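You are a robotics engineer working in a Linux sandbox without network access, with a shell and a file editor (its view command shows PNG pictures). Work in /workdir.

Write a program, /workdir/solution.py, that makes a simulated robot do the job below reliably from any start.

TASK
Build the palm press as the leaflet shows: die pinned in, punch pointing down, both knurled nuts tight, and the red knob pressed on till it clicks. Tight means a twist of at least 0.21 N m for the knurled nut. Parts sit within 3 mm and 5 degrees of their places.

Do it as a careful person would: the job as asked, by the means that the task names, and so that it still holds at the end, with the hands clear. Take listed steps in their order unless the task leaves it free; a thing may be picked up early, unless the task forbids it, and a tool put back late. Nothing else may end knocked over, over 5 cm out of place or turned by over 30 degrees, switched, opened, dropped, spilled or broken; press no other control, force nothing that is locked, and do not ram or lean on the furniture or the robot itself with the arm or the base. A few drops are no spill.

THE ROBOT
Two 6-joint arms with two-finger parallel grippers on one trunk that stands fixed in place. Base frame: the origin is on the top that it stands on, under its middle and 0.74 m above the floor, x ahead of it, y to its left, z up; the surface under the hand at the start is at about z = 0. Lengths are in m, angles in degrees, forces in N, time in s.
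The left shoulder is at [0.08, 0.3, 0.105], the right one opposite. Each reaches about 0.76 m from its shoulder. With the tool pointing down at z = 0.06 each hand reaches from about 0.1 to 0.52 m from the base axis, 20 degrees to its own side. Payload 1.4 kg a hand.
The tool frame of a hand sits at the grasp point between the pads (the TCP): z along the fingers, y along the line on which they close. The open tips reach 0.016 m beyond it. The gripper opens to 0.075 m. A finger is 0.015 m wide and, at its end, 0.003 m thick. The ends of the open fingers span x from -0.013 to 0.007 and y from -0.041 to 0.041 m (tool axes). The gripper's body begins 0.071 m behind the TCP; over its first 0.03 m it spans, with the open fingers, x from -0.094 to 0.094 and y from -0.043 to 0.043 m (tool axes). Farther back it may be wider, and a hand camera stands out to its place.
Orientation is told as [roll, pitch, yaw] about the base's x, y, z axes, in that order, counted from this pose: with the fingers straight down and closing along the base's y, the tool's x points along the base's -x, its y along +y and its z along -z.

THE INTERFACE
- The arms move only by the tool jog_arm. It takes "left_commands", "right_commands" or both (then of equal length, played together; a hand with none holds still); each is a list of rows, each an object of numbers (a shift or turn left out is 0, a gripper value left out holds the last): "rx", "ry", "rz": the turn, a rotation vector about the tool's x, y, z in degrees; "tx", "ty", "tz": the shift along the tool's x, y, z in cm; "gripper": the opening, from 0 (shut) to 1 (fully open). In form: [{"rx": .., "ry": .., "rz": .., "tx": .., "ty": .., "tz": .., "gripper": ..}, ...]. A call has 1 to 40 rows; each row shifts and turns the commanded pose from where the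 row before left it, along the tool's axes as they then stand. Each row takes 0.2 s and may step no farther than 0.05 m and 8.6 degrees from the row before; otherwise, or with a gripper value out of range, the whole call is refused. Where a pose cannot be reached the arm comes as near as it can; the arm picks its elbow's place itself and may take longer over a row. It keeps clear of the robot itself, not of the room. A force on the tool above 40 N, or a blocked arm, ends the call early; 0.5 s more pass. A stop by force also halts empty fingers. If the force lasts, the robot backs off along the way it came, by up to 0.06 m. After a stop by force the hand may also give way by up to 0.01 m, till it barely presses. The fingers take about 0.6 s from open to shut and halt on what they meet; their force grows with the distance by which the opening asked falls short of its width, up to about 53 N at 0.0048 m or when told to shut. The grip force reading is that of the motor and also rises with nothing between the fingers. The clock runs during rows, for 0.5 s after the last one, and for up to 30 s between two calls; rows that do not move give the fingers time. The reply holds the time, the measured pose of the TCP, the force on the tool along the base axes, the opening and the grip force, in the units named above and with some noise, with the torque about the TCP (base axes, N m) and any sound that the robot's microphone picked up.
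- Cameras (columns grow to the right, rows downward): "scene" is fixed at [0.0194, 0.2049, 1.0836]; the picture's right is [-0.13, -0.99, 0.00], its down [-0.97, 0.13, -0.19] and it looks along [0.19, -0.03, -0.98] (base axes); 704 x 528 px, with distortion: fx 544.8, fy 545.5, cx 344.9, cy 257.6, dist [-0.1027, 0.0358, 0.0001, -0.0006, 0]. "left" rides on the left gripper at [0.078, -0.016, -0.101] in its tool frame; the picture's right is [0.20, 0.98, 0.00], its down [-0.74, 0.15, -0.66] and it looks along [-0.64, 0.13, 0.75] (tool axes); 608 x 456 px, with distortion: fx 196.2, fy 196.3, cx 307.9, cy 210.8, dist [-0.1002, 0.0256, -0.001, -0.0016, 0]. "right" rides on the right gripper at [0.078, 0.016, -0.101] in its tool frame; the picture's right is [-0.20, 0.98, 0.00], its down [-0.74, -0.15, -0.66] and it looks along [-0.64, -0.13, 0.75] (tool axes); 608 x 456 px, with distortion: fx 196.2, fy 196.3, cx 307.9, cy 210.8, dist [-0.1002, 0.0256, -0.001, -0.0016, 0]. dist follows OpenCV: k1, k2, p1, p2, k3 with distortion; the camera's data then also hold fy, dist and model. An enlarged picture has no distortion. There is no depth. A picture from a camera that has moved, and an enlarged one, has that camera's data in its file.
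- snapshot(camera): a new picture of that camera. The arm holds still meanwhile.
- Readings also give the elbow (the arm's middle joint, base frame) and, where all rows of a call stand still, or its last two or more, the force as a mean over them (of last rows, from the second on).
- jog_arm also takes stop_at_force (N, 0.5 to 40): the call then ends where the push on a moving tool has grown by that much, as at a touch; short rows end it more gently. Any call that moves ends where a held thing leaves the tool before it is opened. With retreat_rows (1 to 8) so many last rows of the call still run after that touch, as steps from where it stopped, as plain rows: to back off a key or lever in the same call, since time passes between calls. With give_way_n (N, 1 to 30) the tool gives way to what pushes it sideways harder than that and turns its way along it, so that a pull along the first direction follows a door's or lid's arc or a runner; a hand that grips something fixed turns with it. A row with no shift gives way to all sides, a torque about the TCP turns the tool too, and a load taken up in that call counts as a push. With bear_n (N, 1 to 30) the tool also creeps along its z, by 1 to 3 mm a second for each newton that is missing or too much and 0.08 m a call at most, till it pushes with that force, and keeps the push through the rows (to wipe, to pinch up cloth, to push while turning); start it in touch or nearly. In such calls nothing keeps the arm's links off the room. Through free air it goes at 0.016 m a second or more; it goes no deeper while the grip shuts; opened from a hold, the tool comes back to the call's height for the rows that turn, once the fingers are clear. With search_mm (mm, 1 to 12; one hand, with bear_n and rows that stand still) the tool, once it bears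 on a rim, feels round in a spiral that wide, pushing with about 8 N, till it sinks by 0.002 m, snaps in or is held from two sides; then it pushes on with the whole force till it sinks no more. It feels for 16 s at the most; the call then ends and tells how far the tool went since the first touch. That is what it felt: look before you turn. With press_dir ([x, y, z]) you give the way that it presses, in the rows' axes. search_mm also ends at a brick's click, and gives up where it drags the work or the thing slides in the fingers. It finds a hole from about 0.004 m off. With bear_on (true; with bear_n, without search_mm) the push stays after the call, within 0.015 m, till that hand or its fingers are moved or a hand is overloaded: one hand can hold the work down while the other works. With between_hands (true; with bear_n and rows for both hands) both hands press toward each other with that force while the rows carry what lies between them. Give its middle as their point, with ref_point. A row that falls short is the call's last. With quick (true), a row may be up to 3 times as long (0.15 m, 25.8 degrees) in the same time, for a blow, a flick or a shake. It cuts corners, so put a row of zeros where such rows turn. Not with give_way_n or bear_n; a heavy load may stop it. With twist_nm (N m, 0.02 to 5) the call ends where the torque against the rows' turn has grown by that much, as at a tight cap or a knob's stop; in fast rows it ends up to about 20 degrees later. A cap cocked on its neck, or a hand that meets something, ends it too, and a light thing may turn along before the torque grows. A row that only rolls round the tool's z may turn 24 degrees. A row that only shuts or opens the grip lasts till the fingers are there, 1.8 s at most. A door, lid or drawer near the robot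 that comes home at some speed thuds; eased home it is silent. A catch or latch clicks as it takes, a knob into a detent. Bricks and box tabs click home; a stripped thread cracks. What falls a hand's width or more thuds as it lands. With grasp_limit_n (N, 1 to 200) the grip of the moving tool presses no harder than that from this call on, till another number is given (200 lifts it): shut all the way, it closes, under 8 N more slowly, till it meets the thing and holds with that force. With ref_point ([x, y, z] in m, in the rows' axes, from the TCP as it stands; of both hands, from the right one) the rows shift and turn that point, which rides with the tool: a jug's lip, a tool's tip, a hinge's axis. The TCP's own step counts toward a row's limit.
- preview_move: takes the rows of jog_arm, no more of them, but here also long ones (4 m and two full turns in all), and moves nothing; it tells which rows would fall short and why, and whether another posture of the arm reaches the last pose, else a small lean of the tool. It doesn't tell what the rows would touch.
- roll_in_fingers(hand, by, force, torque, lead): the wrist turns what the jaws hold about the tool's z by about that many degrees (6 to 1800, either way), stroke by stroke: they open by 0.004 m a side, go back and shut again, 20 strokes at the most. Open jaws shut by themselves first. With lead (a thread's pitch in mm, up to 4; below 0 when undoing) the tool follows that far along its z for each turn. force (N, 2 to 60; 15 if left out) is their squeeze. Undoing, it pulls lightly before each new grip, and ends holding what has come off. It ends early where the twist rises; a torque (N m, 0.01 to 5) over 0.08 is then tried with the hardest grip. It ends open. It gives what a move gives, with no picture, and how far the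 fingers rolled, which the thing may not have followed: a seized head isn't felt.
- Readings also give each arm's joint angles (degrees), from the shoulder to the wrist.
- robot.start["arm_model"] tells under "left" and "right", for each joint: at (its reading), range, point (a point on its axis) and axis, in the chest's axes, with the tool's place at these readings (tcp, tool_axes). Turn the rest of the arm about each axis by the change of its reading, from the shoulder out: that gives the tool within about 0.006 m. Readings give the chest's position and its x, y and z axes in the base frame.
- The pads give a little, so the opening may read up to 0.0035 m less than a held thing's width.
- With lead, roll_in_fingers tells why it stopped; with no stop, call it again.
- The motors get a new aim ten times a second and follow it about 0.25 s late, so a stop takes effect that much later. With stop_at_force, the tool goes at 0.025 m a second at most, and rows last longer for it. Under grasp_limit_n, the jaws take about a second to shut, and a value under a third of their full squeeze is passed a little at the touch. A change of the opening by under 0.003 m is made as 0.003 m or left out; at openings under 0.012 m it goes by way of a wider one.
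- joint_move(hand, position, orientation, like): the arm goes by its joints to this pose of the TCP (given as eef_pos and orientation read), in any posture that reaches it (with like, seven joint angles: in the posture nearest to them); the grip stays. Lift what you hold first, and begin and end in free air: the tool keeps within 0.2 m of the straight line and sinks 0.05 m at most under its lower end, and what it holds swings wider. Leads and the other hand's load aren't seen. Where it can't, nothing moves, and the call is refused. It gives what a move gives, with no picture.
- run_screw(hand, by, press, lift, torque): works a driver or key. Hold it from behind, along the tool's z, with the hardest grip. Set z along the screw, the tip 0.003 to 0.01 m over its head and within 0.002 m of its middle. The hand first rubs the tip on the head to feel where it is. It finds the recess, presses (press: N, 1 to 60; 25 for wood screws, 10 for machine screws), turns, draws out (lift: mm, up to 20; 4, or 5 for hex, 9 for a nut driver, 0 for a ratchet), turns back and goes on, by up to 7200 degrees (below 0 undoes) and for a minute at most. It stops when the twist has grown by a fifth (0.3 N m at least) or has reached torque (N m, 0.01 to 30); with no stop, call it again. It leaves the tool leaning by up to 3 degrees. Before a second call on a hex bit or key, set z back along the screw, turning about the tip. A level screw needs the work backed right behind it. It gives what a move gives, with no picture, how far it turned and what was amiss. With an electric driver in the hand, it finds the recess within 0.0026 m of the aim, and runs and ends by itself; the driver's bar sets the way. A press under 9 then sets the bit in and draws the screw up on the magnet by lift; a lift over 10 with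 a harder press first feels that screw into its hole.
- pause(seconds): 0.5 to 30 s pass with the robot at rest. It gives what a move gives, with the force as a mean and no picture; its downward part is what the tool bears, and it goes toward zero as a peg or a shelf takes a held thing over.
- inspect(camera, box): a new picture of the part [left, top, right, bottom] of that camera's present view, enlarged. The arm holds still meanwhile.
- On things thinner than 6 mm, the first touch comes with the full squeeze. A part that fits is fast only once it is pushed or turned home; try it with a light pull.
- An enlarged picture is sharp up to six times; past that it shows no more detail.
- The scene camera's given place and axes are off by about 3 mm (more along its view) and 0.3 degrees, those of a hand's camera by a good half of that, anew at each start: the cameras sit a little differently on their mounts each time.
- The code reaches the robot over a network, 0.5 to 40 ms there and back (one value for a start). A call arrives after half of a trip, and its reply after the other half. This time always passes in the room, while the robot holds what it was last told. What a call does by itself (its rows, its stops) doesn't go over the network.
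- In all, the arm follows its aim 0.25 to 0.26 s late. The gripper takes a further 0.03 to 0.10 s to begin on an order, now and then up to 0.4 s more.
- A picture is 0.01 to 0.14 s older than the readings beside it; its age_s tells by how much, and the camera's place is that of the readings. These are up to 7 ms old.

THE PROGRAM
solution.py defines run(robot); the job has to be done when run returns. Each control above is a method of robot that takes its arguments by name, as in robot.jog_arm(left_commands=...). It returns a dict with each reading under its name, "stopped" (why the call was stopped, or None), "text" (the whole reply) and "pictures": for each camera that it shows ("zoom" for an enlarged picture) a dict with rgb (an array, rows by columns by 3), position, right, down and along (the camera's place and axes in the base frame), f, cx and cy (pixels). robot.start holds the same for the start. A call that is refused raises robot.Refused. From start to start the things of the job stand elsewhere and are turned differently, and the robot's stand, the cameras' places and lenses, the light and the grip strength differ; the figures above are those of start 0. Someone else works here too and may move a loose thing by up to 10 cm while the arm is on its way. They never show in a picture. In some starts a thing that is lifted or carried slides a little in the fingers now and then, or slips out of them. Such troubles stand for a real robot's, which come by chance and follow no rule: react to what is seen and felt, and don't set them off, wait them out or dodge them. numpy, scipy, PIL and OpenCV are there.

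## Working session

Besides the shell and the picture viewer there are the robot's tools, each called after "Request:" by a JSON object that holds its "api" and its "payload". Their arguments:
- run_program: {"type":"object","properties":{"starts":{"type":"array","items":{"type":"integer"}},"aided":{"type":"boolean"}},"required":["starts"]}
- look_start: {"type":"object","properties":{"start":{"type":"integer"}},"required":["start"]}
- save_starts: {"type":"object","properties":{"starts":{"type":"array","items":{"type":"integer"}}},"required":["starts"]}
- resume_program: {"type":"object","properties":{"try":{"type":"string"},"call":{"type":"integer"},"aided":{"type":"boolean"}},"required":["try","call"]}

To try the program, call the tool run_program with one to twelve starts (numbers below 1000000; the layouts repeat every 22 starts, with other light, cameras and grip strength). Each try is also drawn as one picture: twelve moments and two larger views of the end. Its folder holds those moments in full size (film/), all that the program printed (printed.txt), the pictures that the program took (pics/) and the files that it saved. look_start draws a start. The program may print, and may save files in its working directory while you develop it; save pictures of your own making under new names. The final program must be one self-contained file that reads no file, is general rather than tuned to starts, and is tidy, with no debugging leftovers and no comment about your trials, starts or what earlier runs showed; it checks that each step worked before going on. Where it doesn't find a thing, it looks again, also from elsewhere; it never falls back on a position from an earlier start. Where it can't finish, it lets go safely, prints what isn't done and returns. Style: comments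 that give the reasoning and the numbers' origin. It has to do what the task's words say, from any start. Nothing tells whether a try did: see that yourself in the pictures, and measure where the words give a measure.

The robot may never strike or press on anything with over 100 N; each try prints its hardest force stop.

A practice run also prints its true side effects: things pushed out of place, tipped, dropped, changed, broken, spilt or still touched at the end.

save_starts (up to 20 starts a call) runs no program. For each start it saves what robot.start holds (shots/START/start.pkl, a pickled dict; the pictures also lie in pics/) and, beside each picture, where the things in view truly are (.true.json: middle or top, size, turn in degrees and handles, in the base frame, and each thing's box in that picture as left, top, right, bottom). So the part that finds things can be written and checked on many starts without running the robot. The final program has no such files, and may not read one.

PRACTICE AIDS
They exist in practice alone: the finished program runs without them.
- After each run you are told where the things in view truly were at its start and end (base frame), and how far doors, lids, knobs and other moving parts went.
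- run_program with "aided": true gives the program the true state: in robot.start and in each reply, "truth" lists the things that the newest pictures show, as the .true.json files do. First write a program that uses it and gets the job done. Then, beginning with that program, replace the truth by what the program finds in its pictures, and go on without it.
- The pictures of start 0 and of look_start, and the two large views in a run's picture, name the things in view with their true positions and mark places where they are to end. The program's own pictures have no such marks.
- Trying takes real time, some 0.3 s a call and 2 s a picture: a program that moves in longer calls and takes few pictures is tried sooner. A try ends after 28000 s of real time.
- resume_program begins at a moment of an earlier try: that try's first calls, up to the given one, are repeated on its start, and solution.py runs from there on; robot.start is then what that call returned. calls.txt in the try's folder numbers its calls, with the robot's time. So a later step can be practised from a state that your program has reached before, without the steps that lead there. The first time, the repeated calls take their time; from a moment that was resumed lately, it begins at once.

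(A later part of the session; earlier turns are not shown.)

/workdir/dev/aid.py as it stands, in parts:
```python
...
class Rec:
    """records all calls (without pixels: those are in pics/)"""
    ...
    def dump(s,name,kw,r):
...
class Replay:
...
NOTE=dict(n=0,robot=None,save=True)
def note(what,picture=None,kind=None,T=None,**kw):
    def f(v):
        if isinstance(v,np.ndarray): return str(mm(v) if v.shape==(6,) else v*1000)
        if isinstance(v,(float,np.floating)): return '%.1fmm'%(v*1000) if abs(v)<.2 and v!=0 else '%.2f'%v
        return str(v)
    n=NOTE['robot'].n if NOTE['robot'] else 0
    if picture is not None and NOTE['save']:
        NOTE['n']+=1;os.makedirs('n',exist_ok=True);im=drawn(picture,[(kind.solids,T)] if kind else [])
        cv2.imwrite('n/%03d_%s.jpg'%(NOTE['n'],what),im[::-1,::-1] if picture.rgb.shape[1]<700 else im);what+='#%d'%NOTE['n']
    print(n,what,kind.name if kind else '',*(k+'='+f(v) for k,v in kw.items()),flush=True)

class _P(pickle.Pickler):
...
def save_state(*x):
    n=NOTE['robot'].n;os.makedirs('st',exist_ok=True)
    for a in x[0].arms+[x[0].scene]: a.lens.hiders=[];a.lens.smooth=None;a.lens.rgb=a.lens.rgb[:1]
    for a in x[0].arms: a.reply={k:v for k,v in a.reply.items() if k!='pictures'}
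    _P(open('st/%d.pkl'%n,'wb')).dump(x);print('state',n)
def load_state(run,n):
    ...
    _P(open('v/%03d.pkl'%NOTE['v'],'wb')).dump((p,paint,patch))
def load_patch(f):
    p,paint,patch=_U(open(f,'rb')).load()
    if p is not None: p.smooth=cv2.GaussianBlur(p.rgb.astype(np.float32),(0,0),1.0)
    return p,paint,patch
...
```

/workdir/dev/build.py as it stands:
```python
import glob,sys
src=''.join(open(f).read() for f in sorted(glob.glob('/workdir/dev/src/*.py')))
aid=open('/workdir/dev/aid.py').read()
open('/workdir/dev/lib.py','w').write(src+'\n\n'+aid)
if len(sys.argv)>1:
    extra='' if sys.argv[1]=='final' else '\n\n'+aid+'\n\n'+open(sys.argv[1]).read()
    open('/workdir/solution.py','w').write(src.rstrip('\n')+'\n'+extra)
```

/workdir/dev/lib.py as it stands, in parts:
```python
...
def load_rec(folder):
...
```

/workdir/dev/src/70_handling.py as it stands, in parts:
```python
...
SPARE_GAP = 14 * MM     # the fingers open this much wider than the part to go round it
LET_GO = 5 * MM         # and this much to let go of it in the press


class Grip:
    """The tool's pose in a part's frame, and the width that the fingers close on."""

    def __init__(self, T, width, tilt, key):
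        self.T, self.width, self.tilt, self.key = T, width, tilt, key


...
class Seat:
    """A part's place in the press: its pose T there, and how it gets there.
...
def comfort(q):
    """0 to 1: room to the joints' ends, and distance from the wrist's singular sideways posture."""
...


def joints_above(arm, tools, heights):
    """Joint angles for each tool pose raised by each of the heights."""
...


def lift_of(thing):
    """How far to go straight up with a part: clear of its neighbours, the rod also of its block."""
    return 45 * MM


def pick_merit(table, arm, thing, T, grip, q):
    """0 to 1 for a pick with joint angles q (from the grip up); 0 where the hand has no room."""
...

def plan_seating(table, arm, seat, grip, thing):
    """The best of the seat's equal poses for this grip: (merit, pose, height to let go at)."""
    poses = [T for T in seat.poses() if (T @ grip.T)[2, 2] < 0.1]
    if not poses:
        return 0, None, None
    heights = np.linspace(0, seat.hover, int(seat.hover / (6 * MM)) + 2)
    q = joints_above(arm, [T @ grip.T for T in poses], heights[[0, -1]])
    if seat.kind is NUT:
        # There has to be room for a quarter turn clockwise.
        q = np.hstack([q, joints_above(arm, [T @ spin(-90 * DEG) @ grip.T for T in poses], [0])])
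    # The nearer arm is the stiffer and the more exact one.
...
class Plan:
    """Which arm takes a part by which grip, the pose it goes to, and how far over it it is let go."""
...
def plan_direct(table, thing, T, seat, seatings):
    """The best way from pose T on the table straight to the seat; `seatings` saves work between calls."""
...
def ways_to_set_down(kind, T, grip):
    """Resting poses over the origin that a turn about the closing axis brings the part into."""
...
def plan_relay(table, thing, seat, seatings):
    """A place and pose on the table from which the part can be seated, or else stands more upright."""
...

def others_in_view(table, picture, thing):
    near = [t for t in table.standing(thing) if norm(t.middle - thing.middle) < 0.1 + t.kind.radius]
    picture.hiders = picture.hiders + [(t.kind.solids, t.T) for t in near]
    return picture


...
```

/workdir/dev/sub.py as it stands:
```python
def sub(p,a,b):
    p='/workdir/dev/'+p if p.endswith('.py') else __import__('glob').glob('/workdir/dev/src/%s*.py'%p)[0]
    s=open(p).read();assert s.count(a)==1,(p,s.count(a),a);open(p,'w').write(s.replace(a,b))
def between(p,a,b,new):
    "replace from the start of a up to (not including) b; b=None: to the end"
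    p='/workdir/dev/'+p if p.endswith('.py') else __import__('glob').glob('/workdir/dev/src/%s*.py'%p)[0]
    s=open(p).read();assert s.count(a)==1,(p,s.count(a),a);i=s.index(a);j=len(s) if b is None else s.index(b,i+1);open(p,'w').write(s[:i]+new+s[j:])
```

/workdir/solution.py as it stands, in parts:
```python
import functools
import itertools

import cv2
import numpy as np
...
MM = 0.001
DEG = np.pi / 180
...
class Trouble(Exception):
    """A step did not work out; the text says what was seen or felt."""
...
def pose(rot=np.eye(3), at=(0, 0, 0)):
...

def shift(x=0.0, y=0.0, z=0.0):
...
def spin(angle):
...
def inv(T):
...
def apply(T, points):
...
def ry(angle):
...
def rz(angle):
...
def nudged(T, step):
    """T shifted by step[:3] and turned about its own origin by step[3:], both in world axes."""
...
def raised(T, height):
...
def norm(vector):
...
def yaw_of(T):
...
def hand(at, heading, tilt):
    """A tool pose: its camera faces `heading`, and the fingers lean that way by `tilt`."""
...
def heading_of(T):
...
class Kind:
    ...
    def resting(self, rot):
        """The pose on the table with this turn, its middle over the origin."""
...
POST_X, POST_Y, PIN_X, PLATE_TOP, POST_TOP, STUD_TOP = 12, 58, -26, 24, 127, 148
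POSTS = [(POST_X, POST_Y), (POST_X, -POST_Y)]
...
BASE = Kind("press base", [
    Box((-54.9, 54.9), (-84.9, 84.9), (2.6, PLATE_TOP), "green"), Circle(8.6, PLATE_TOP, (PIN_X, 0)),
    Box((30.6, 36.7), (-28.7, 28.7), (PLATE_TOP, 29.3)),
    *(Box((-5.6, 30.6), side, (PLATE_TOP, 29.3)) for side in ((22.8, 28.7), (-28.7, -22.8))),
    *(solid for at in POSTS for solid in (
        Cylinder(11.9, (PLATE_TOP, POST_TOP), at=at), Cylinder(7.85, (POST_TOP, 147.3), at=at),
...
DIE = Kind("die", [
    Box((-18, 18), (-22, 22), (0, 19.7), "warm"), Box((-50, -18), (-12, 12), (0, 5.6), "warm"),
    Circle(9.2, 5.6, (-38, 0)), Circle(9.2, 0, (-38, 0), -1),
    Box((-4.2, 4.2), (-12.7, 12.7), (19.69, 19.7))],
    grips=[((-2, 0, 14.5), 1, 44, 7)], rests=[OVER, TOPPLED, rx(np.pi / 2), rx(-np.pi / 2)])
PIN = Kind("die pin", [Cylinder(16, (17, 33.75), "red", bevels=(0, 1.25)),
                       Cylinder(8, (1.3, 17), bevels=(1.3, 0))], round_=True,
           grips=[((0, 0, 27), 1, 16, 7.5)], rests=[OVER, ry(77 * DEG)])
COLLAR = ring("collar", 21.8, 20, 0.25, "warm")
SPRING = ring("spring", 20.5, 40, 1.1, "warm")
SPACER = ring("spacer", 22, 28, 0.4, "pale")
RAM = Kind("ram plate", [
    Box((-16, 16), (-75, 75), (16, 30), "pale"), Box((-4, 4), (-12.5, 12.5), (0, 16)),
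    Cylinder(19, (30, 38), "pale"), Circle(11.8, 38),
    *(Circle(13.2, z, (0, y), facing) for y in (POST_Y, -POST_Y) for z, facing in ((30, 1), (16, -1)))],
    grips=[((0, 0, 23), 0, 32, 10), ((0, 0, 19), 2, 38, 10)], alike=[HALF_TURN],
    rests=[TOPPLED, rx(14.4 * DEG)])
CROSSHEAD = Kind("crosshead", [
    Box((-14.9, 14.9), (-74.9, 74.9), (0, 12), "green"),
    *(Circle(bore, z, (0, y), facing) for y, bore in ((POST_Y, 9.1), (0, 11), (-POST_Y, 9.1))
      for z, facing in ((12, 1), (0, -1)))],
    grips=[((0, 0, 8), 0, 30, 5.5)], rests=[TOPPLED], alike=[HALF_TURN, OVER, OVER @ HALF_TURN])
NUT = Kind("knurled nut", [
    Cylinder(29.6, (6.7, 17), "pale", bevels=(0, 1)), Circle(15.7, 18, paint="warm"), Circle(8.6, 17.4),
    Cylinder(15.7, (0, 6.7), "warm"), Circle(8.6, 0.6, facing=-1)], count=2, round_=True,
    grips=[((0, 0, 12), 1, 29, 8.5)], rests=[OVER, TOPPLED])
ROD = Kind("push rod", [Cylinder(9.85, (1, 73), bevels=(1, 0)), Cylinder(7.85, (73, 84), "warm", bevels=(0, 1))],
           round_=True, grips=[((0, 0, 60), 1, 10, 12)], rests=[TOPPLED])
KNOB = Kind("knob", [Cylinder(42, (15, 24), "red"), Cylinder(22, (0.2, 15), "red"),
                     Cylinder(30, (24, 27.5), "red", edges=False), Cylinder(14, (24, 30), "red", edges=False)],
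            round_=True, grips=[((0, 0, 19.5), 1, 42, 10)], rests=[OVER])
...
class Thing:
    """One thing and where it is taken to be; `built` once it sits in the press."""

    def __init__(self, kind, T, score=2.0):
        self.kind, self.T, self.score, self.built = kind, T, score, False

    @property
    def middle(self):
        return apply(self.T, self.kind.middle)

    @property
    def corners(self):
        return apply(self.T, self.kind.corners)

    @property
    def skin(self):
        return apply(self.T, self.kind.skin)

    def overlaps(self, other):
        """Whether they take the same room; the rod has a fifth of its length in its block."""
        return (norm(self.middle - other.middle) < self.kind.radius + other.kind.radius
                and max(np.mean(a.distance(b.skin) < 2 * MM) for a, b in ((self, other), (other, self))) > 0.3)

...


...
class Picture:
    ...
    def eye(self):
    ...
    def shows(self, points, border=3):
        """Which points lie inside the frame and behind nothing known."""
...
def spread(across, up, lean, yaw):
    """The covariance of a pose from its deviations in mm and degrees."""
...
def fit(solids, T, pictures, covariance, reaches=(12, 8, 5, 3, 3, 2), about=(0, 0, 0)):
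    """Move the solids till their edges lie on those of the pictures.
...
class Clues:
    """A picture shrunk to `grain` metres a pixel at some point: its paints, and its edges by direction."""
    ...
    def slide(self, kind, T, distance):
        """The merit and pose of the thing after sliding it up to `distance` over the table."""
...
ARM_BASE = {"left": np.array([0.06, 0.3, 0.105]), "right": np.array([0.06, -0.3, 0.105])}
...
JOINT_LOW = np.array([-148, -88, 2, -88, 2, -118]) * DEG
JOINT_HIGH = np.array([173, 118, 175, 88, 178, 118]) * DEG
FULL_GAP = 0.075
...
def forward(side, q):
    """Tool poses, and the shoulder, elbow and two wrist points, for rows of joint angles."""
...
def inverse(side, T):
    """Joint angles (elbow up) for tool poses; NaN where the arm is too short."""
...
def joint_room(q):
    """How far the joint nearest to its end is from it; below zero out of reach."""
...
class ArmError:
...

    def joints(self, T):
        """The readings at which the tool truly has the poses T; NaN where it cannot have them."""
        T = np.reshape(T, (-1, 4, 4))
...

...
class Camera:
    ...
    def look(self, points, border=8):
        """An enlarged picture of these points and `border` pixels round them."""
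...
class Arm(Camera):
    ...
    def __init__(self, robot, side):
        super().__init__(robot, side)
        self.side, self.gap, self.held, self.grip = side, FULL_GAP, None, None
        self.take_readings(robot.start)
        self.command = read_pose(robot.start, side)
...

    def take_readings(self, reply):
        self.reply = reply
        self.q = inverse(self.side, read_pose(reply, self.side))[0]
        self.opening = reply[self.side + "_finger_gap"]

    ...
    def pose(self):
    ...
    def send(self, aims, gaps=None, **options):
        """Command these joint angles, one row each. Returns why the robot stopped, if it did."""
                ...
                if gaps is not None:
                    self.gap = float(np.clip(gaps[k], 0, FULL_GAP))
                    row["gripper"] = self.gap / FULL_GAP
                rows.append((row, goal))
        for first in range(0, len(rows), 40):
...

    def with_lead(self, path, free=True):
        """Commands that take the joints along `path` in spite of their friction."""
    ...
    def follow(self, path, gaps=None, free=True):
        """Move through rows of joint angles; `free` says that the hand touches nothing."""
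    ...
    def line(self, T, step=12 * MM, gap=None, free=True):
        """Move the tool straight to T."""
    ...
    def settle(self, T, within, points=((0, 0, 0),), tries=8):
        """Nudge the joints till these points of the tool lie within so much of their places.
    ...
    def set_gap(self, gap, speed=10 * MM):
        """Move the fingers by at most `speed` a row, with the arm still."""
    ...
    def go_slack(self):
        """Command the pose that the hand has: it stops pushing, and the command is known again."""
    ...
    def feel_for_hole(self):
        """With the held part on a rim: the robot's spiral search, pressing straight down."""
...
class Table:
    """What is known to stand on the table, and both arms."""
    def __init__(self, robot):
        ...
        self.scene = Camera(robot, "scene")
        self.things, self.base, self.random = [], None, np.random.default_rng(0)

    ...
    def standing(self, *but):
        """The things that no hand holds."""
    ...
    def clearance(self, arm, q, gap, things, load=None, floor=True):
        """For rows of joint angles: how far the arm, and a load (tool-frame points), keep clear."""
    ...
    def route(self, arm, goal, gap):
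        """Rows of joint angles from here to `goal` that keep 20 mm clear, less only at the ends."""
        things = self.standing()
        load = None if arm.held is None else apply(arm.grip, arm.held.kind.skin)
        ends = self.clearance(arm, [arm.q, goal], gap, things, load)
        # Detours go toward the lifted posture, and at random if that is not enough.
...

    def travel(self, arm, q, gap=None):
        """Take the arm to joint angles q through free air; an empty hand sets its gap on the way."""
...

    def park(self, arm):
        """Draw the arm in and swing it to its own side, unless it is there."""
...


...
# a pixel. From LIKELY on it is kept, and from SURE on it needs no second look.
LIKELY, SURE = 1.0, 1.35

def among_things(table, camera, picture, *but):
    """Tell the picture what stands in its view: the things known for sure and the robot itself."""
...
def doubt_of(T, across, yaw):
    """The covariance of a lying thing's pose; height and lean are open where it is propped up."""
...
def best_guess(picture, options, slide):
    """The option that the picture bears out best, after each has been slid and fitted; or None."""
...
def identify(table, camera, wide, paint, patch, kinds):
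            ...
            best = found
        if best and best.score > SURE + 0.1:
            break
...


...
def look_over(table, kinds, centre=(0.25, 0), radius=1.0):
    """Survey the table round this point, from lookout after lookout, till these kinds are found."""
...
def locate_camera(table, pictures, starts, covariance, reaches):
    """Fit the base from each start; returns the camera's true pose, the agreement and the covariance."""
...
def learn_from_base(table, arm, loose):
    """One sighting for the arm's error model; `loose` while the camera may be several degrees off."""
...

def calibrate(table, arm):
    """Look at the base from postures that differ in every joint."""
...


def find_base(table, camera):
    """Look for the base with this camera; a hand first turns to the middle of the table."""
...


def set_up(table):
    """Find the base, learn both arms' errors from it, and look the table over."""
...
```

```bash
cd /workdir/dev; python3 - <<'E'
from sub import *
sub('55','LIKELY, SURE = 1.0, 1.35','LIKELY, SURE = 1.0, 1.27')
sub('55','if best and best.score > SURE + 0.1:','if best and best.score > SURE + 0.15 and best.kind not in table.fallen:')
sub('50','self.things, self.base, self.random = [], None, np.random.default_rng(0)','self.things, self.base, self.fallen = [], None, set()\n        self.random = np.random.default_rng(0)')
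sub('50','''    def park(self, arm):''','''    def withdraw(self, arm):
        """Go straight up till the hand and its load are 15 mm clear, or as far as the arm gets."""
        path = arm.joints([raised(arm.pose, height) for height in np.arange(8, 170, 8) * MM])
        path = path[np.cumprod(joint_room(path) > 0.5 * DEG) > 0]
        if len(path):
            room = self.clearance(arm, path, arm.opening, self.standing(), arm.load)
            enough = room >= min(15 * MM, room.max())
            arm.follow(path[:enough.argmax() + 1], free=False)

    def park(self, arm):''')
sub('50','''        things = self.standing()
        load = None if arm.held is None else apply(arm.grip, arm.held.kind.skin)
''','''        things, load = self.standing(), arm.load
''')
sub('45','''    @property
    def lead(self):''','''    @property
    def load(self):
        """Points of the held part, in the tool's frame."""
        return None if self.held is None else apply(self.grip, self.held.kind.skin)

    @property
    def holding(self):
        """The pads give, so the opening reads up to 3.5 mm less than the part's width."""
        return -5 * MM < self.opening - self.width < 2 * MM

    @property
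    def lead(self):''')
sub('45','''        self.side, self.gap, self.held, self.grip = side, FULL_GAP, None, None
''','''        self.side = side
        self.held, self.grip, self.width = None, None, 0.0    # a part, its pose in the tool's frame
''')
sub('45','''                    self.gap = float(np.clip(gaps[k], 0, FULL_GAP))
                    row["gripper"] = self.gap / FULL_GAP
''','''                    row["gripper"] = float(np.clip(gaps[k] / FULL_GAP, 0, 1))
''')
between('60','def calibrate(','def find_base(','''def views_of_base(table, arm):
    """Postures that differ in every joint and from which the hand's camera sees the base."""
    toward = np.arctan2(*(table.base.T[:3, 3] - ARM_BASE[arm.side])[1::-1])
    # Heading (from the line to the base), tilt, the tool's distance from the base, its height.
    for heading, tilt, back, height in ((0, 25, 60, 230), (-45, 30, 40, 240), (-85, 15, 0, 220),
                                        (-20, 45, 100, 220), (20, 20, 130, 210), (50, 35, 40, 230),
                                        (90, 15, 30, 215), (10, 25, -10, 215)):
        heading = toward + heading * DEG
        at = table.base.T[:3, 3] + rz(heading) @ [-back * MM, 0, height * MM]
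        # The wrist bends only so far: lean the hand outward till the arm reaches the pose.
        poses = [nudged(hand(at, heading, tilt * DEG), np.r_[0, 0, 0, rz(toward) @ [0, -lean * DEG, 0]])
                 for lean in range(0, 40, 5)]
        q = arm.error.joints(poses)
        q = q[joint_room(q) > 4 * DEG][:1]
        if len(q) and table.clearance(arm, q, FULL_GAP, table.standing())[0] > 25 * MM:
            yield q[0]


def calibrate(table, arm):
    learnt = 0
    for q in views_of_base(table, arm):
        table.travel(arm, q)
        learnt += learn_from_base(table, arm, loose=learnt < 3)
    if learnt < 4:
        raise Trouble(f"the {arm.side} hand's camera does not make out the press base")


''')
sub('70','''def lift_of(thing):
    """How far to go straight up with a part: clear of its neighbours, the rod also of its block."""
    return 45 * MM


''','')
import re
p='/workdir/dev/src/70_handling.py';s=open(p).read().replace('lift_of(thing)','LIFT');open(p,'w').write(s)
sub('70','''LET_GO = 5 * MM         # and this much to let go of it in the press
''','''LET_GO = 5 * MM         # and this much to let go of it in the press
LIFT = 45 * MM          # a part goes straight up so far: over its neighbours, the rod out of its block
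''')
sub('70','''def plan_seating(table, arm, seat, grip, thing):
    """The best of the seat's equal poses for this grip: (merit, pose, height to let go at)."""
    poses = [T for T in seat.poses() if (T @ grip.T)[2, 2] < 0.1]''','''def plan_seating(table, arm, seat, grip, thing, planned=()):
    """The best of the seat's equal poses for this grip: (merit, pose, height to let go at)."""
    poses = [T for T in [*planned, *seat.poses()] if (T @ grip.T)[2, 2] < 0.1]''')
sub('70','''    def __init__(self, T, width, tilt, key):''','''    def __init__(self, T, width, tilt=0.0, key=None):''')
between('70','def others_in_view(',None,'''class NotThere(Trouble):
    """A thing is not where it was taken to be."""

    def __init__(self, text, thing):
        super().__init__(text)
        self.thing = thing


def measure_lying(table, arm, thing, covariance, slide):
    """Measure a part from the hand that is about to take it; returns the new covariance."""
    kind = thing.kind
    picture = among_things(table, arm, arm.look(thing.corners, 6 + slide / MM), thing)
    merit, T = Clues(picture, thing.middle, kind.radius / 25).slide(kind, thing.T, slide)
    T, agreement, covariance = fit(kind.solids, T, [picture], covariance, (10, 7, 5, 3, 3, 2), kind.middle)
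    note("lying", picture, kind, T, merit=merit, ag=agreement, moved=between(thing.T, T), at=apply(T, kind.middle))
    if merit + agreement < 0.85:
        raise NotThere(f"the {kind.name} is not where it was seen", thing)
    if kind in (COLLAR, SPRING) and slide > 10 * MM and abs(T[2, 2]) > 0.9:
        # From straight above the two look alike; this view shows their heights.
        twins = [Thing(twin, shift(*T[:2, 3])) for twin in (COLLAR, SPRING)]
        best = best_guess(picture, twins, 10 * MM)
        if best and best.kind is not kind:
            thing.kind, thing.T, thing.score = best.kind, best.T, best.score
            raise Trouble(f"what seemed a {kind.name} is a {best.kind.name}")
    thing.T = T
    return covariance


def measure_held(table, arm):
    """Measure how the part sits in the fingers. It may have slid or turned along the pads."""
    thing, tool = arm.held, arm.pose
    kind, thing.T = thing.kind, tool @ arm.grip
    picture = arm.look(thing.corners, 12)
    reaches = (14, 10, 7, 5, 3, 3, 2)
    T, agreement, _ = fit(kind.solids, thing.T, [picture], spread(1.5, 1.0, 1.5, 1.5), reaches, kind.middle)
    note("held", picture, kind, T, ag=agreement, moved=between(thing.T, T), grip=apply(inv(tool) @ T, kind.middle))
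    keep_held(picture, arm, T)
    if agreement < 0.85 * thing.agreement or norm(between(thing.T, T)[:3]) > 1.5 * MM:
        axes = np.kron(np.eye(2), tool[:3, :3])
        along_pads = axes @ np.diag(np.r_[np.array([3, 0.7, 3]) * MM, np.array([1, 5, 1]) * DEG] ** 2) @ axes.T
        pinch = apply(inv(thing.T), tool[:3, 3])
        for down, tip in itertools.product((0, 3, 6, 10), (0, 7, -7)):
            start = tool @ pose(ry(tip * DEG), -down * MM * tool[2, :3] * [1, 0, 1]) @ arm.grip
            slid, merit, _ = fit(kind.solids, start, [picture], along_pads, reaches, pinch)
            if merit > agreement + 0.03:
                T, agreement = slid, merit
        note("slid", picture, kind, T, ag=agreement, moved=between(thing.T, T), grip=apply(inv(tool) @ T, kind.middle))
    if agreement < 0.3:
        raise Trouble(f"the {kind.name} does not sit in the fingers as it was taken")
    thing.T, thing.agreement, arm.grip = T, agreement, inv(tool) @ T


def pick(table, arm, thing, grip):
    table.park(table.other(arm))
    gap = min(grip.width + SPARE_GAP, FULL_GAP)
    table.travel(arm, arm.error.joints(raised(thing.T @ grip.T, LIFT))[0], gap)
    covariance = measure_lying(table, arm, thing, doubt_of(thing.T, 5, 4) + spread(0, 1.7, 0.5, 0), 15 * MM)
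    arm.line(raised(thing.T @ grip.T, 20 * MM))
    measure_lying(table, arm, thing, covariance + spread(1, 0.5, 0.3, 0.3), 3 * MM)
    arm.line(raised(thing.T @ grip.T, 2 * MM), 6 * MM)
    arm.settle(thing.T @ grip.T, 0.8 * MM)
    before = arm.pose
    arm.width = grip.width
    arm.set_gap(grip.width + 3 * MM)
    arm.set_gap(grip.width - SQUEEZE, 3 * MM)
    note("shut", gap=arm.opening, force=arm.reply[arm.side + "_grip_force"], aim=between(thing.T @ grip.T, before),
         pulled=between(before, arm.pose))
    if not arm.holding:
        raise NotThere(f"the fingers closed to {arm.opening / MM:.0f} mm on the {thing.kind.name}", thing)
    arm.held, arm.grip, thing.agreement = thing, inv(arm.pose) @ thing.T, 0.0
    measure_held(table, arm)
    arm.line(raised(arm.pose, LIFT), 6 * MM)


def lower(arm, goal, height, step):
    """Go down the line over `goal` to this height; False if the part is held up on the way."""
    for _ in range(30):
        now = arm.height_over(goal)
        if now < height + 1.5 * MM:
            return True
        aim = max(height, now - step)
        arm.line(raised(goal, aim) @ inv(arm.grip), 3 * MM, free=False)
        note("lower", aim=aim, off=between(raised(goal, aim), arm.pose @ arm.grip), force=arm.reply[arm.side + "_contact_force"], push=arm.push)
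        if arm.height_over(goal) - aim > 0.7 * (now - aim) and arm.push > 6 * MM:
            break
    return False


def let_go(table, arm, T):
    """Stop pushing, open the fingers a little and go up; the part is left at T."""
    arm.send(arm.joints(arm.pose) + arm.bias)
    arm.set_gap(arm.opening + LET_GO + 2 * MM, 4 * MM)
    arm.held.T, arm.held = T, None
    table.withdraw(arm)


def set_down(table, arm, goal):
    """Stand the held part on the table at about this pose."""
    table.travel(arm, arm.error.joints(raised(goal, LIFT) @ inv(arm.grip))[0])
    above = raised(goal, 10 * MM) @ inv(arm.grip)
    arm.line(above, 6 * MM)
    arm.settle(above, 1 * MM)
    # The table's height is known to a few millimetres here, so feel for it.
    lower(arm, goal, -10 * MM, 3 * MM)
    let_go(table, arm, raised(arm.pose @ arm.grip, -arm.height_over(goal)))


def put_aside(table, arm):
    """Set the held part down on a free spot, if the arm can in one of its resting poses."""
    thing, grip = arm.held, Grip(inv(arm.grip), arm.width)
    thing.T = arm.pose @ arm.grip
    rests = [*ways_to_set_down(thing.kind, thing.T, grip), thing.kind.resting(thing.T[:3, :3])]
    for rest in sorted(rests, key=lambda rest: norm(between(rest, thing.T)[3:])):
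        poses = [shift(*spot[:2]) @ spin(yaw * DEG) @ rest
                 for spot in free_spots(table, thing) for yaw in range(0, 360, 30)]
        q = joints_above(arm, [T @ grip.T for T in poses], np.linspace(0, LIFT, 4))
        for k in np.argsort(-comfort(q), kind="stable")[:20]:
            if comfort(q[k]) > 0 and table.clearance(arm, q[k], arm.width, table.standing()).min() > -MM:
                return set_down(table, arm, poses[k])
    raise Trouble(f"there is no place to set the {thing.kind.name} down")


# ---------------------------------------------------------------- seating

def stud_points(table):
    """For each stud, points on its tip and its foot."""
    return [apply(table.base.T, np.array([(x + dx, y + dy, z) for z in (POST_TOP + 8, STUD_TOP)
                                          for dx, dy in ((4, 0), (-4, 0), (0, 4), (0, -4))]) * MM)
            for x, y in POSTS]


def with_press(table, arm, picture):
    """Tell the picture about the parts that are built in or held."""
    if arm.held:
        arm.held.T = arm.pose @ arm.grip
    picture.hiders = picture.hiders + [(t.kind.solids, t.T) for t in table.things
                                       if t.built or t is arm.held]
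    return picture


def sight_press(table, arm, doubt):
    """Correct the hand's pose, which may be `doubt` mm off, by pictures of the base and the studs."""
    view = with_press(table, arm, arm.view())
    studs = [points for points in stud_points(table) if view.shows(points).mean() > 0.3]
    pictures = [arm.look(table.base.corners)] + [arm.look(points, 12) for points in studs]
    camera, agreement, _ = locate_camera(
        table, [with_press(table, arm, picture) for picture in pictures], [table.base.T],
        spread(doubt, doubt, doubt / 4, doubt / 4), (16, 10, 6, 4, 3, 2))
    if agreement < 0.4:
        raise NotThere("the press is not where it was seen", table.base)
    arm.fix = camera @ inv(arm.error.tool(arm.q)[0] @ arm.error.seat())


def beside(table, arm, tool):
    """A pose near `tool` from which the held part does not cover the studs."""
    def studs_in_view(T):
        view = arm.view(T)
        view.hiders = [(arm.held.kind.solids, T @ arm.grip)]
        return with_press(table, arm, view).shows(np.vstack(stud_points(table))).mean()

    options = [tool @ shift(y=y * MM) for y in (0, 25, -25, 35, -35)]
    options = [T for T in options if joint_room(arm.joints(T))[0] > DEG and table.clearance(
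        arm, arm.joints(T), arm.width, table.standing(), arm.load)[0] > 6 * MM] or [tool]
    return max(options, key=lambda T: studs_in_view(T) - 8 * norm(T[:3, 3] - tool[:3, 3]))


def hover(table, arm, seat, goal):
    """Carry the part over its seat, steered by pictures of it and of the press."""
    table.travel(arm, arm.error.joints(beside(table, arm, raised(goal, seat.hover) @ inv(arm.grip)))[0])
    measure_held(table, arm)
    sight_press(table, arm, 2)
    above = raised(goal, seat.hover) @ inv(arm.grip)
    arm.line(above, 6 * MM)
    if seat.hover > seat.entries[0] + 20 * MM:
        arm.settle(above, 1 * MM)


def line_up(table, arm, seat, goal, entry):
    """Look again, and bring the part's marks to 2.5 mm over what they have to enter."""
    measure_held(table, arm)
    sight_press(table, arm, 0.6)
    above = raised(goal, entry + 2.5 * MM) @ inv(arm.grip)
    arm.line(above, 4 * MM)
    arm.settle(above, 0.5 * MM, apply(arm.grip, seat.marks))
    note("start", off=between(above, arm.pose))


def insert(table, arm, seat, goal, release):
    """Lower the part over or into each thing that it meets, down to `release` over its seat."""
    for entry in seat.entries[seat.entries >= release]:
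        if not lower(arm, goal, entry + 4 * MM, 15 * MM):
            raise Trouble(f"the {seat.kind.name} is held up {arm.height_over(goal) / MM:.0f} mm over its place")
        for attempt in range(4):
            if attempt or entry == seat.entries[0] or not seat.slides:
                line_up(table, arm, seat, goal, entry)
            if lower(arm, goal, max(release, entry - 6 * MM), 4 * MM) or arm.height_over(goal) < entry - 4 * MM:
                break
            arm.feel_for_hole()
            note("felt", off=between(goal, arm.pose @ arm.grip), text=arm.reply["stopped"])
            if arm.height_over(goal) < entry - 4 * MM:
                break
            arm.line(raised(goal, entry + 4 * MM) @ inv(arm.grip), 4 * MM, free=False)
        else:
            raise Trouble(f"the {seat.kind.name} does not go in")
    if not lower(arm, goal, release, 15 * MM) and arm.height_over(goal) > release + 5 * MM:
        raise Trouble(f"the {seat.kind.name} is held up {arm.height_over(goal) / MM:.0f} mm over its place")
    note("down", by=arm.height_over(goal))


def seen_at(table, arm, thing, T):
    """Look for a part at about pose T in the press. Returns its pose as measured, or None."""
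    def shown(tool):
        view = among_things(table, arm, arm.view(tool), thing)
        return view.shows(apply(T, thing.kind.skin)).mean()

    others = sorted(views_of_base(table, arm), key=lambda q: -shown(arm.error.tool(q)[0]))[:2]
    for q in [None] * int(shown(arm.pose) > 0.4) + others:
        if q is not None:
            table.travel(arm, q, FULL_GAP)
        sight_press(table, arm, 2)
        picture = among_things(table, arm, arm.look(apply(T, thing.kind.corners), 10), thing, table.base)
        picture.hiders.append((BASE.solids[1:], table.base.T))
        seen, agreement, _ = fit(thing.kind.solids, T, [picture], spread(0.7, 2.5, 1.5, 1.5),
                                 (14, 10, 7, 5, 3, 3, 2), thing.kind.middle)
        note("after", picture, thing.kind, seen, ag=agreement, off=between(T, seen), shown=shown(arm.pose))
        if agreement > 0.35:
            return seen
    return None
''')
sub('70','''LET_GO = 5''','''SQUEEZE = 8 * MM        # this much narrower to hold it; the full force comes from 4.8 mm on
LET_GO = 5''')
sub('45','''    def joints(self, T):
        return self.error''','''    def height_over(self, T):
        """How far the held part is above the pose T."""
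        return (self.pose @ self.grip)[2, 3] - T[2, 3]

    def joints(self, T):
        return self.error''')
sub('25','''        self.kind, self.T, self.score, self.built = kind, T, score, False
''','''        self.kind, self.T, self.score, self.built = kind, T, score, False
        self.agreement = 0.0    # how well its edges fitted when it was last seen in the fingers
''')
sub('aid.py','def load_patch(f):','''def keep_held(pic,arm,T):
    if not NOTE.get('keep'): return
    os.makedirs('h',exist_ok=True);import copy;p=copy.copy(pic);p.smooth=None;p.rgb=None
    _P(open('h/%d.pkl'%NOTE['robot'].n,'wb')).dump((p,arm.held.kind,arm.held.T,T,arm.pose))
def load_patch(f):''')
E
cat > src/80_fastening.py <<'E'


# ---------------------------------------------------------------- screwing on a nut

# Twists in N m, over what the wrist's friction shows while the nut runs free. The job asks for
# 0.21; the margin is for the reading's error.
TWIST_AIM, TWIST_ENOUGH = 0.48, 0.33


def twist_home(arm, goal, idle):
    """Wind the soft wrist up 3 degrees at a time. Returns the greatest twist that the nut bore."""
    start, axis, borne = arm.pose, pose(at=goal[:3, 3]), 0.0
    for angle in np.arange(3, 46, 3) * DEG:
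        aim = axis @ spin(-angle) @ inv(axis) @ start
        if joint_room(arm.joints(aim))[0] < DEG:
            break
        stopped = arm.send(arm.joints(aim)[[0, 0, 0]] + arm.bias)
        twist, lag = arm.reply[arm.side + "_torque"][2] - idle, between(aim, arm.pose)[5]
        note("twist", twist=str(round(twist, 2)), lag=lag / DEG, why=stopped)
        # A twist that is real also bends the wrist, by about 11 degrees for each N m.
        if lag > 2.5 * DEG:
            borne = max(borne, twist)
        if stopped or borne > TWIST_AIM:
            break
    arm.go_slack()
    return borne


def screw_on(table, arm, seat, goal):
    """Set the held nut on its stud and run it down, in clockwise strokes as long as the arm makes."""
    def turned(angles):
        # The pads are long enough to hold the nut all along its 7 mm of thread from one height.
        return arm.joints([raised(goal, 3 * MM) @ spin(angle) @ inv(arm.grip) for angle in angles])

    def now():
        return yaw_of(inv(goal) @ arm.pose @ arm.grip)

    def swing(angle):
        """With open fingers, turn the hand round the stud to this angle."""
        arm.set_gap(arm.width + 9 * MM, 30 * MM)
        arm.follow(turned(np.linspace(now(), angle, int(abs(angle - now()) / (8 * DEG)) + 2)[1:]))

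    def regrip(angle):
        swing(angle)
        arm.set_gap(arm.width - SQUEEZE, 30 * MM)
        if not arm.holding:
            raise Trouble("the nut is no longer on its stud")

    line_up(table, arm, seat, goal, seat.entries[0])
    lower(arm, goal, 0, 3 * MM)
    note("on stud", by=arm.height_over(goal))
    angles = np.arange(120, -150, -6) * DEG
    q = turned(angles)
    barred = (comfort(q[:, None]) < 0.3) | (
        table.clearance(arm, np.nan_to_num(q), arm.width + 9 * MM, table.standing()) < 0)
    first = angles[barred & (angles > 0)].min(initial=126 * DEG) - 6 * DEG
    last = angles[barred & (angles < 0)].max(initial=-150 * DEG) + 6 * DEG
    if last > -45 * DEG:
        raise Trouble("the hand has no room to turn the nut")
    start, total, borne, idle = 0, 0, 0, []
    # The thread is 5.5 turns long.
    while total < 9 * 2 * np.pi and borne < TWIST_ENOUGH:
        stroke = turned(np.arange(start, last - DEG, -6 * DEG))
        stopped = arm.send(arm.with_lead(stroke, free=False), twist_nm=0.3)
        total += max(start - now(), 30 * DEG)
        note("stroke", total=total / DEG, tq=str(arm.reply[arm.side + "_torque"][2]), why=stopped, off=between(goal, arm.pose @ arm.grip))
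        if stopped:
            regrip(min(first, last + 70 * DEG))
            borne = twist_home(arm, goal, np.clip(np.median(idle or [0.15]), 0.05, 0.3))
        else:
            idle.append(arm.reply[arm.side + "_torque"][2])
        if borne < TWIST_ENOUGH:
            regrip(start := first)
    swing(0)
    if borne < TWIST_ENOUGH:
        raise Trouble("the nut turns without getting tight")
    print(f"The nut is tight: it bore {borne:.2f} N m after {total / (2 * np.pi):.1f} turns.")


# ---------------------------------------------------------------- pressing on the knob

STIFFNESS = np.array([80, 80, 80, 5, 5, 5])     # N m per radian, measured by pressing on the table


def bear_down(arm, T, force):
    """Push the held part, whose pose is to stay T, straight down with this force.

    The wrist is far softer than the shoulder, so a command that merely lies lower would tip the
    hand. Instead each joint is led by the torque that this force asks of it.
    """
    q = arm.joints(T @ inv(arm.grip))[0]
    if joint_room(q) < 0:
        raise Trouble(f"the {arm.side} arm cannot press there")
    heights = (forward(arm.side, q + 1e-4 * np.eye(7, 6))[0] @ arm.grip)[:, 2, 3]
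    lead = -force * (heights[:6] - heights[6]) / 1e-4 / STIFFNESS
    aim = q + arm.bias + lead + arm.slack * np.clip(lead / (0.5 * DEG), -1, 1)
    aim = np.clip(aim, JOINT_LOW + DEG, JOINT_HIGH - DEG)
    return arm.send(np.linspace(inverse(arm.side, arm.command)[0], aim, 4)[[1, 2, 3, 3]])


def press_on(table, arm, seat, goal):
    """Slip the held knob over the rod's tip and press, harder by 3 N a step, till it clicks."""
    insert(table, arm, seat, goal, 0)
    heard, force = len(arm.sounds), 1
    # 28 N here reads as about 31 N, safely under the robot's own stop at 40 N.
    while force < 28 and not {"snap", "click"} & set(arm.sounds[heard:]):
        force += 3
        stopped = bear_down(arm, raised(goal, arm.height_over(goal)), force)
        note("press", force=force, off=between(goal, arm.pose @ arm.grip), f=arm.reply[arm.side + "_contact_force"], why=stopped, heard=arm.sounds[heard:])
        if stopped:
            break
    # The ram has sunk on its springs; let it rise again gently.
    for force in range(force - 4, -1, -4):
        bear_down(arm, raised(goal, arm.height_over(goal)), force)
    if not {"snap", "click"} & set(arm.sounds[heard:]):
        raise Trouble("the knob does not click")
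E
cat > src/90_job.py <<'E'


# ---------------------------------------------------------------- the job

def seats_of(table):
    """The leaflet's steps in their order, with heights from the sizes of the parts below each."""
    def on_posts(kind, z, entries, **options):
        return [Seat(table, kind, x, y, z, entries, **options) for x, y in POSTS]

    def holes(z):
        return [(0, POST_Y, z), (0, -POST_Y, z)]

    # A ring meets first the stud's tip and then the post's shoulder, 21 mm lower.
    return [Seat(table, DIE, POST_X, 0, PLATE_TOP, [5.5], [(-18, 0, 0), (18, 0, 0)], hover=85),
            Seat(table, PIN, PIN_X, 0, 12.6, [17, 11.4], hover=75),
            *on_posts(COLLAR, 24, [124, 103], slides=True),
            *on_posts(SPRING, 44, [104, 83], slides=True),
            Seat(table, RAM, POST_X, 0, 68, [64, 43], holes(16)),
            *on_posts(SPACER, 98, [50, 29], slides=True),
            Seat(table, CROSSHEAD, POST_X, 0, 128, [20], holes(0)),
            *on_posts(NUT, 140, [8]),
            Seat(table, ROD, POST_X, 0, 98, [42, 8]),
            Seat(table, KNOB, POST_X, 0, 171, [12], hover=8)]


def loose_ones(table, kind, near):
    """The parts of a kind that lie on the table; looks for one, first near a point, if none is known."""
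    for search in ([(near, 0.16)] if near is not None else []) + [((0.25, 0), 1.0)] * 2:
        if any(not thing.built for thing in table.best(kind)) and search[1] == 1.0:
            break
        look_over(table, [kind], *search)
    loose = [thing for thing in table.best(kind) if not thing.built]
    if not loose:
        raise Trouble(f"no {kind.name} is to be seen")
    return loose


def fetch(table, seat, near):
    """Take a part for this seat; one that no grip brings there is first set down another way.

    Returns the arm and the planned pose in the press.
    """
    for _ in range(4):
        loose, seatings = loose_ones(table, seat.kind, near), {}
        plan, thing = max(((plan_direct(table, thing, thing.T, seat, seatings), thing) for thing in loose),
                          key=lambda pair: pair[0].merit)
        relay = Plan()
        if plan.merit < 0.12:
            relay, other = max(((plan_relay(table, thing, seat, seatings), thing) for thing in loose),
                               key=lambda pair: pair[0].merit)
        note("=====plan", kind=seat.kind, merit=plan.merit * 1000, relay=relay.merit * 1000, at=thing.middle, how=plan.arm and (plan.arm.side, round(plan.grip.tilt / DEG), round(heading_of(thing.T @ plan.grip.T) / DEG), round(heading_of(plan.goal @ plan.grip.T) / DEG)), release=plan.release)
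        if plan.merit > 0.3 * relay.merit:
            pick(table, plan.arm, thing, plan.grip)
            return plan.arm, plan.goal
        if not relay.merit:
            break
        pick(table, relay.arm, other, relay.grip)
        measure_held(table, relay.arm)
        set_down(table, relay.arm, relay.goal)
        near = None
    raise NotThere(f"no grip brings the {seat.kind.name} to its place", thing)


def place(table, arm, seat, goal, release):
    """Build the held part in, let go of it and make sure by a picture that it sits."""
    thing = arm.held
    hover(table, arm, seat, goal)
    if seat.kind is NUT:
        screw_on(table, arm, seat, goal)
    elif seat.kind is KNOB:
        press_on(table, arm, seat, goal)
    else:
        insert(table, arm, seat, goal, release)
    let_go(table, arm, goal)
    confirm(table, arm, thing, goal)


def confirm(table, arm, thing, goal):
    thing.T, thing.built = goal, True
    seen = seen_at(table, arm, thing, goal)
    if seen is None or norm(apply(seen, thing.kind.middle) - thing.middle) > 3 * MM:
        thing.built = False
        raise NotThere(f"the {thing.kind.name} is not seen in its place", thing)
    thing.T = seen


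def recover(table, trouble):
    """Bring the hands clear after a trouble. Returns where to look for a part that is gone, if one is."""
    near = None
    if isinstance(trouble, NotThere) and trouble.thing is not table.base:
        near = trouble.thing.middle
        table.things.remove(trouble.thing)
    for arm in table.arms:
        if arm.held and not arm.holding:
            near = arm.pose[:3, 3]
            table.fallen.add(arm.held.kind)
            table.things.remove(arm.held)
            arm.held = None
        if table.clearance(arm, arm.q, arm.opening, table.standing(), arm.load)[0] < 15 * MM or arm.pose[2, 3] < 0.1:
            arm.go_slack()
            if not arm.held:
                arm.set_gap(max(arm.opening, arm.width + LET_GO))
            table.withdraw(arm)
    return near


def build_in(table, seat):
    """One step of the leaflet, tried again after whatever went wrong."""
    near, misses = None, 0
    for _ in range(8):
        try:
            arm, planned = next((arm for arm in table.arms if arm.held), None), []
            if arm is None:
                arm, goal = fetch(table, seat, near)
                planned, misses = [goal], 0
            merit, goal, release = plan_seating(table, arm, seat, Grip(inv(arm.grip), arm.width), arm.held, planned)
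            note("seating", merit=merit * 1000, release=release)
            if merit and misses < 2:
                return place(table, arm, seat, goal, release)
            put_aside(table, arm)
            near = None
        except Trouble as trouble:
            print(f"Trouble with the {seat.kind.name}: {trouble}.")
            note("TROUBLE", what=str(trouble))
            near, misses = recover(table, trouble), misses + 1
    raise Trouble(f"the {seat.kind.name} could not be built in")


def clear_hands(table):
    """Set down what is held and draw both arms in, as far as that can be done."""
    for arm in table.arms:
        try:
            if arm.held:
                put_aside(table, arm)
            table.park(arm)
        except (Trouble, arm.robot.Refused) as trouble:
            print(f"The {arm.side} arm stays where it is: {trouble}.")


def run(robot):
    table, left = Table(robot), ["every part"]
    try:
        set_up(table)
        seats = seats_of(table)
        for number, seat in enumerate(seats):
            left = [later.kind.name for later in seats[number:]]
            save_state(table, number)
            build_in(table, seat)
        print("The press is built.")
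    except (Trouble, robot.Refused) as trouble:
        print(f"Stopped: {trouble}. Not built in: {', '.join(left)}.")
    clear_hands(table)
E
python3 - <<'E'
import sys;sys.path.insert(0,'/workdir/dev')
from sub import *
sub('45','''        self.reply = reply
''','''        self.reply = reply
        self.sounds += re.findall(r"\\w+", " ".join(re.findall(r"heard:(.*)", reply.get("text", ""))))
''')
sub('45','''        self.side = side
''','''        self.side, self.sounds = side, []
''')
sub('10','import itertools\n','import itertools\nimport re\n')
sub('aid.py',"""    print(n,what,kind.name if kind else '',*(k+'='+f(v) for k,v in kw.items()),flush=True)""","""    print(n,what,kind.name if kind else '',*(k+'='+f(v) for k,v in kw.items()),flush=True,file=NOTE.get('log') or sys.stdout)""")
sub('aid.py',""".dump(x);print('state',n)""",""".dump(x);note('state',x=x[1:])""")
E
cat > t_x.py <<'E'
_run=run
def run(robot):
    robot=NOTE['robot']=Rec(robot,limit=2400,calls=1800);NOTE['keep']=True;NOTE['log']=open('log.txt','w');t0=time.process_time()
    try: _run(robot)
    except (Exception,Watchdog) as e: print('CRASH',repr(e),traceback.format_exc()[-700:])
    print('cpu',round(time.process_time()-t0),'real',round(time.time()-robot.t0))
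E
python3 build.py t_x.py; python3 -m pyflakes ../solution.py 2>&1 | head; python3 -c "import lib"; grep -n "heard" ../runs/025_start0/printed.txt | cut -c150-400 | head -3; grep -n "\.gap\b" src/*
```

```text
python3.13: No module named pyflakes
 snap']
```

```bash
cd /workdir/dev; python3 - <<'E'
from sub import *
sub('90','note("TROUBLE", what=str(trouble))','note("TROUBLE", why=str(trouble))')
sub('70',''', 10), thing, table.base)
        picture.hiders.append((BASE.solids[1:], table.base.T))
''',''', 10), thing)
''')
sub('90','''    thing.T = seen
''','''    if thing.kind is ROD:
        thing.T = seen
''')
sub('90','''    near, misses = None, 0
''','''    near, misses = None, 0
    if seat.kind is KNOB:
        # The rod has play in its socket, so the knob goes to where its tip was seen.
        seat.T[:2, 3] = apply(table.best(ROD)[0].T, (0, 0, 85 * MM))[:2]
''')
E
python3 build.py t_x.py; python3 - <<'E'
import sys;sys.path.insert(0,'/workdir/dev')
from lib import *
r=load_rec('/workdir/runs/025_start0')
for e in r:
    if 'heard' in e[3].get('text',''): print(repr(e[3]['text'][-200:]),[k for k in e[3] if 'left' not in k and 'right' not in k])
E
```

```text
"0.2811, 0.3609]\nleft joints allow a turn about the tool's z of: [120.0, -120.0]\nchest position: [0.0, 0.0001, 0.1049]\nchest axes: [[1.0, 0.0, 0.0001], [0.0, 1.0, 0.0], [-0.0001, 0.0, 1.0]]\nheard: snap" ['stopped', 'text', 't', 'chest position', 'chest axes', 'heard', 'truth', 'pictures']
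```

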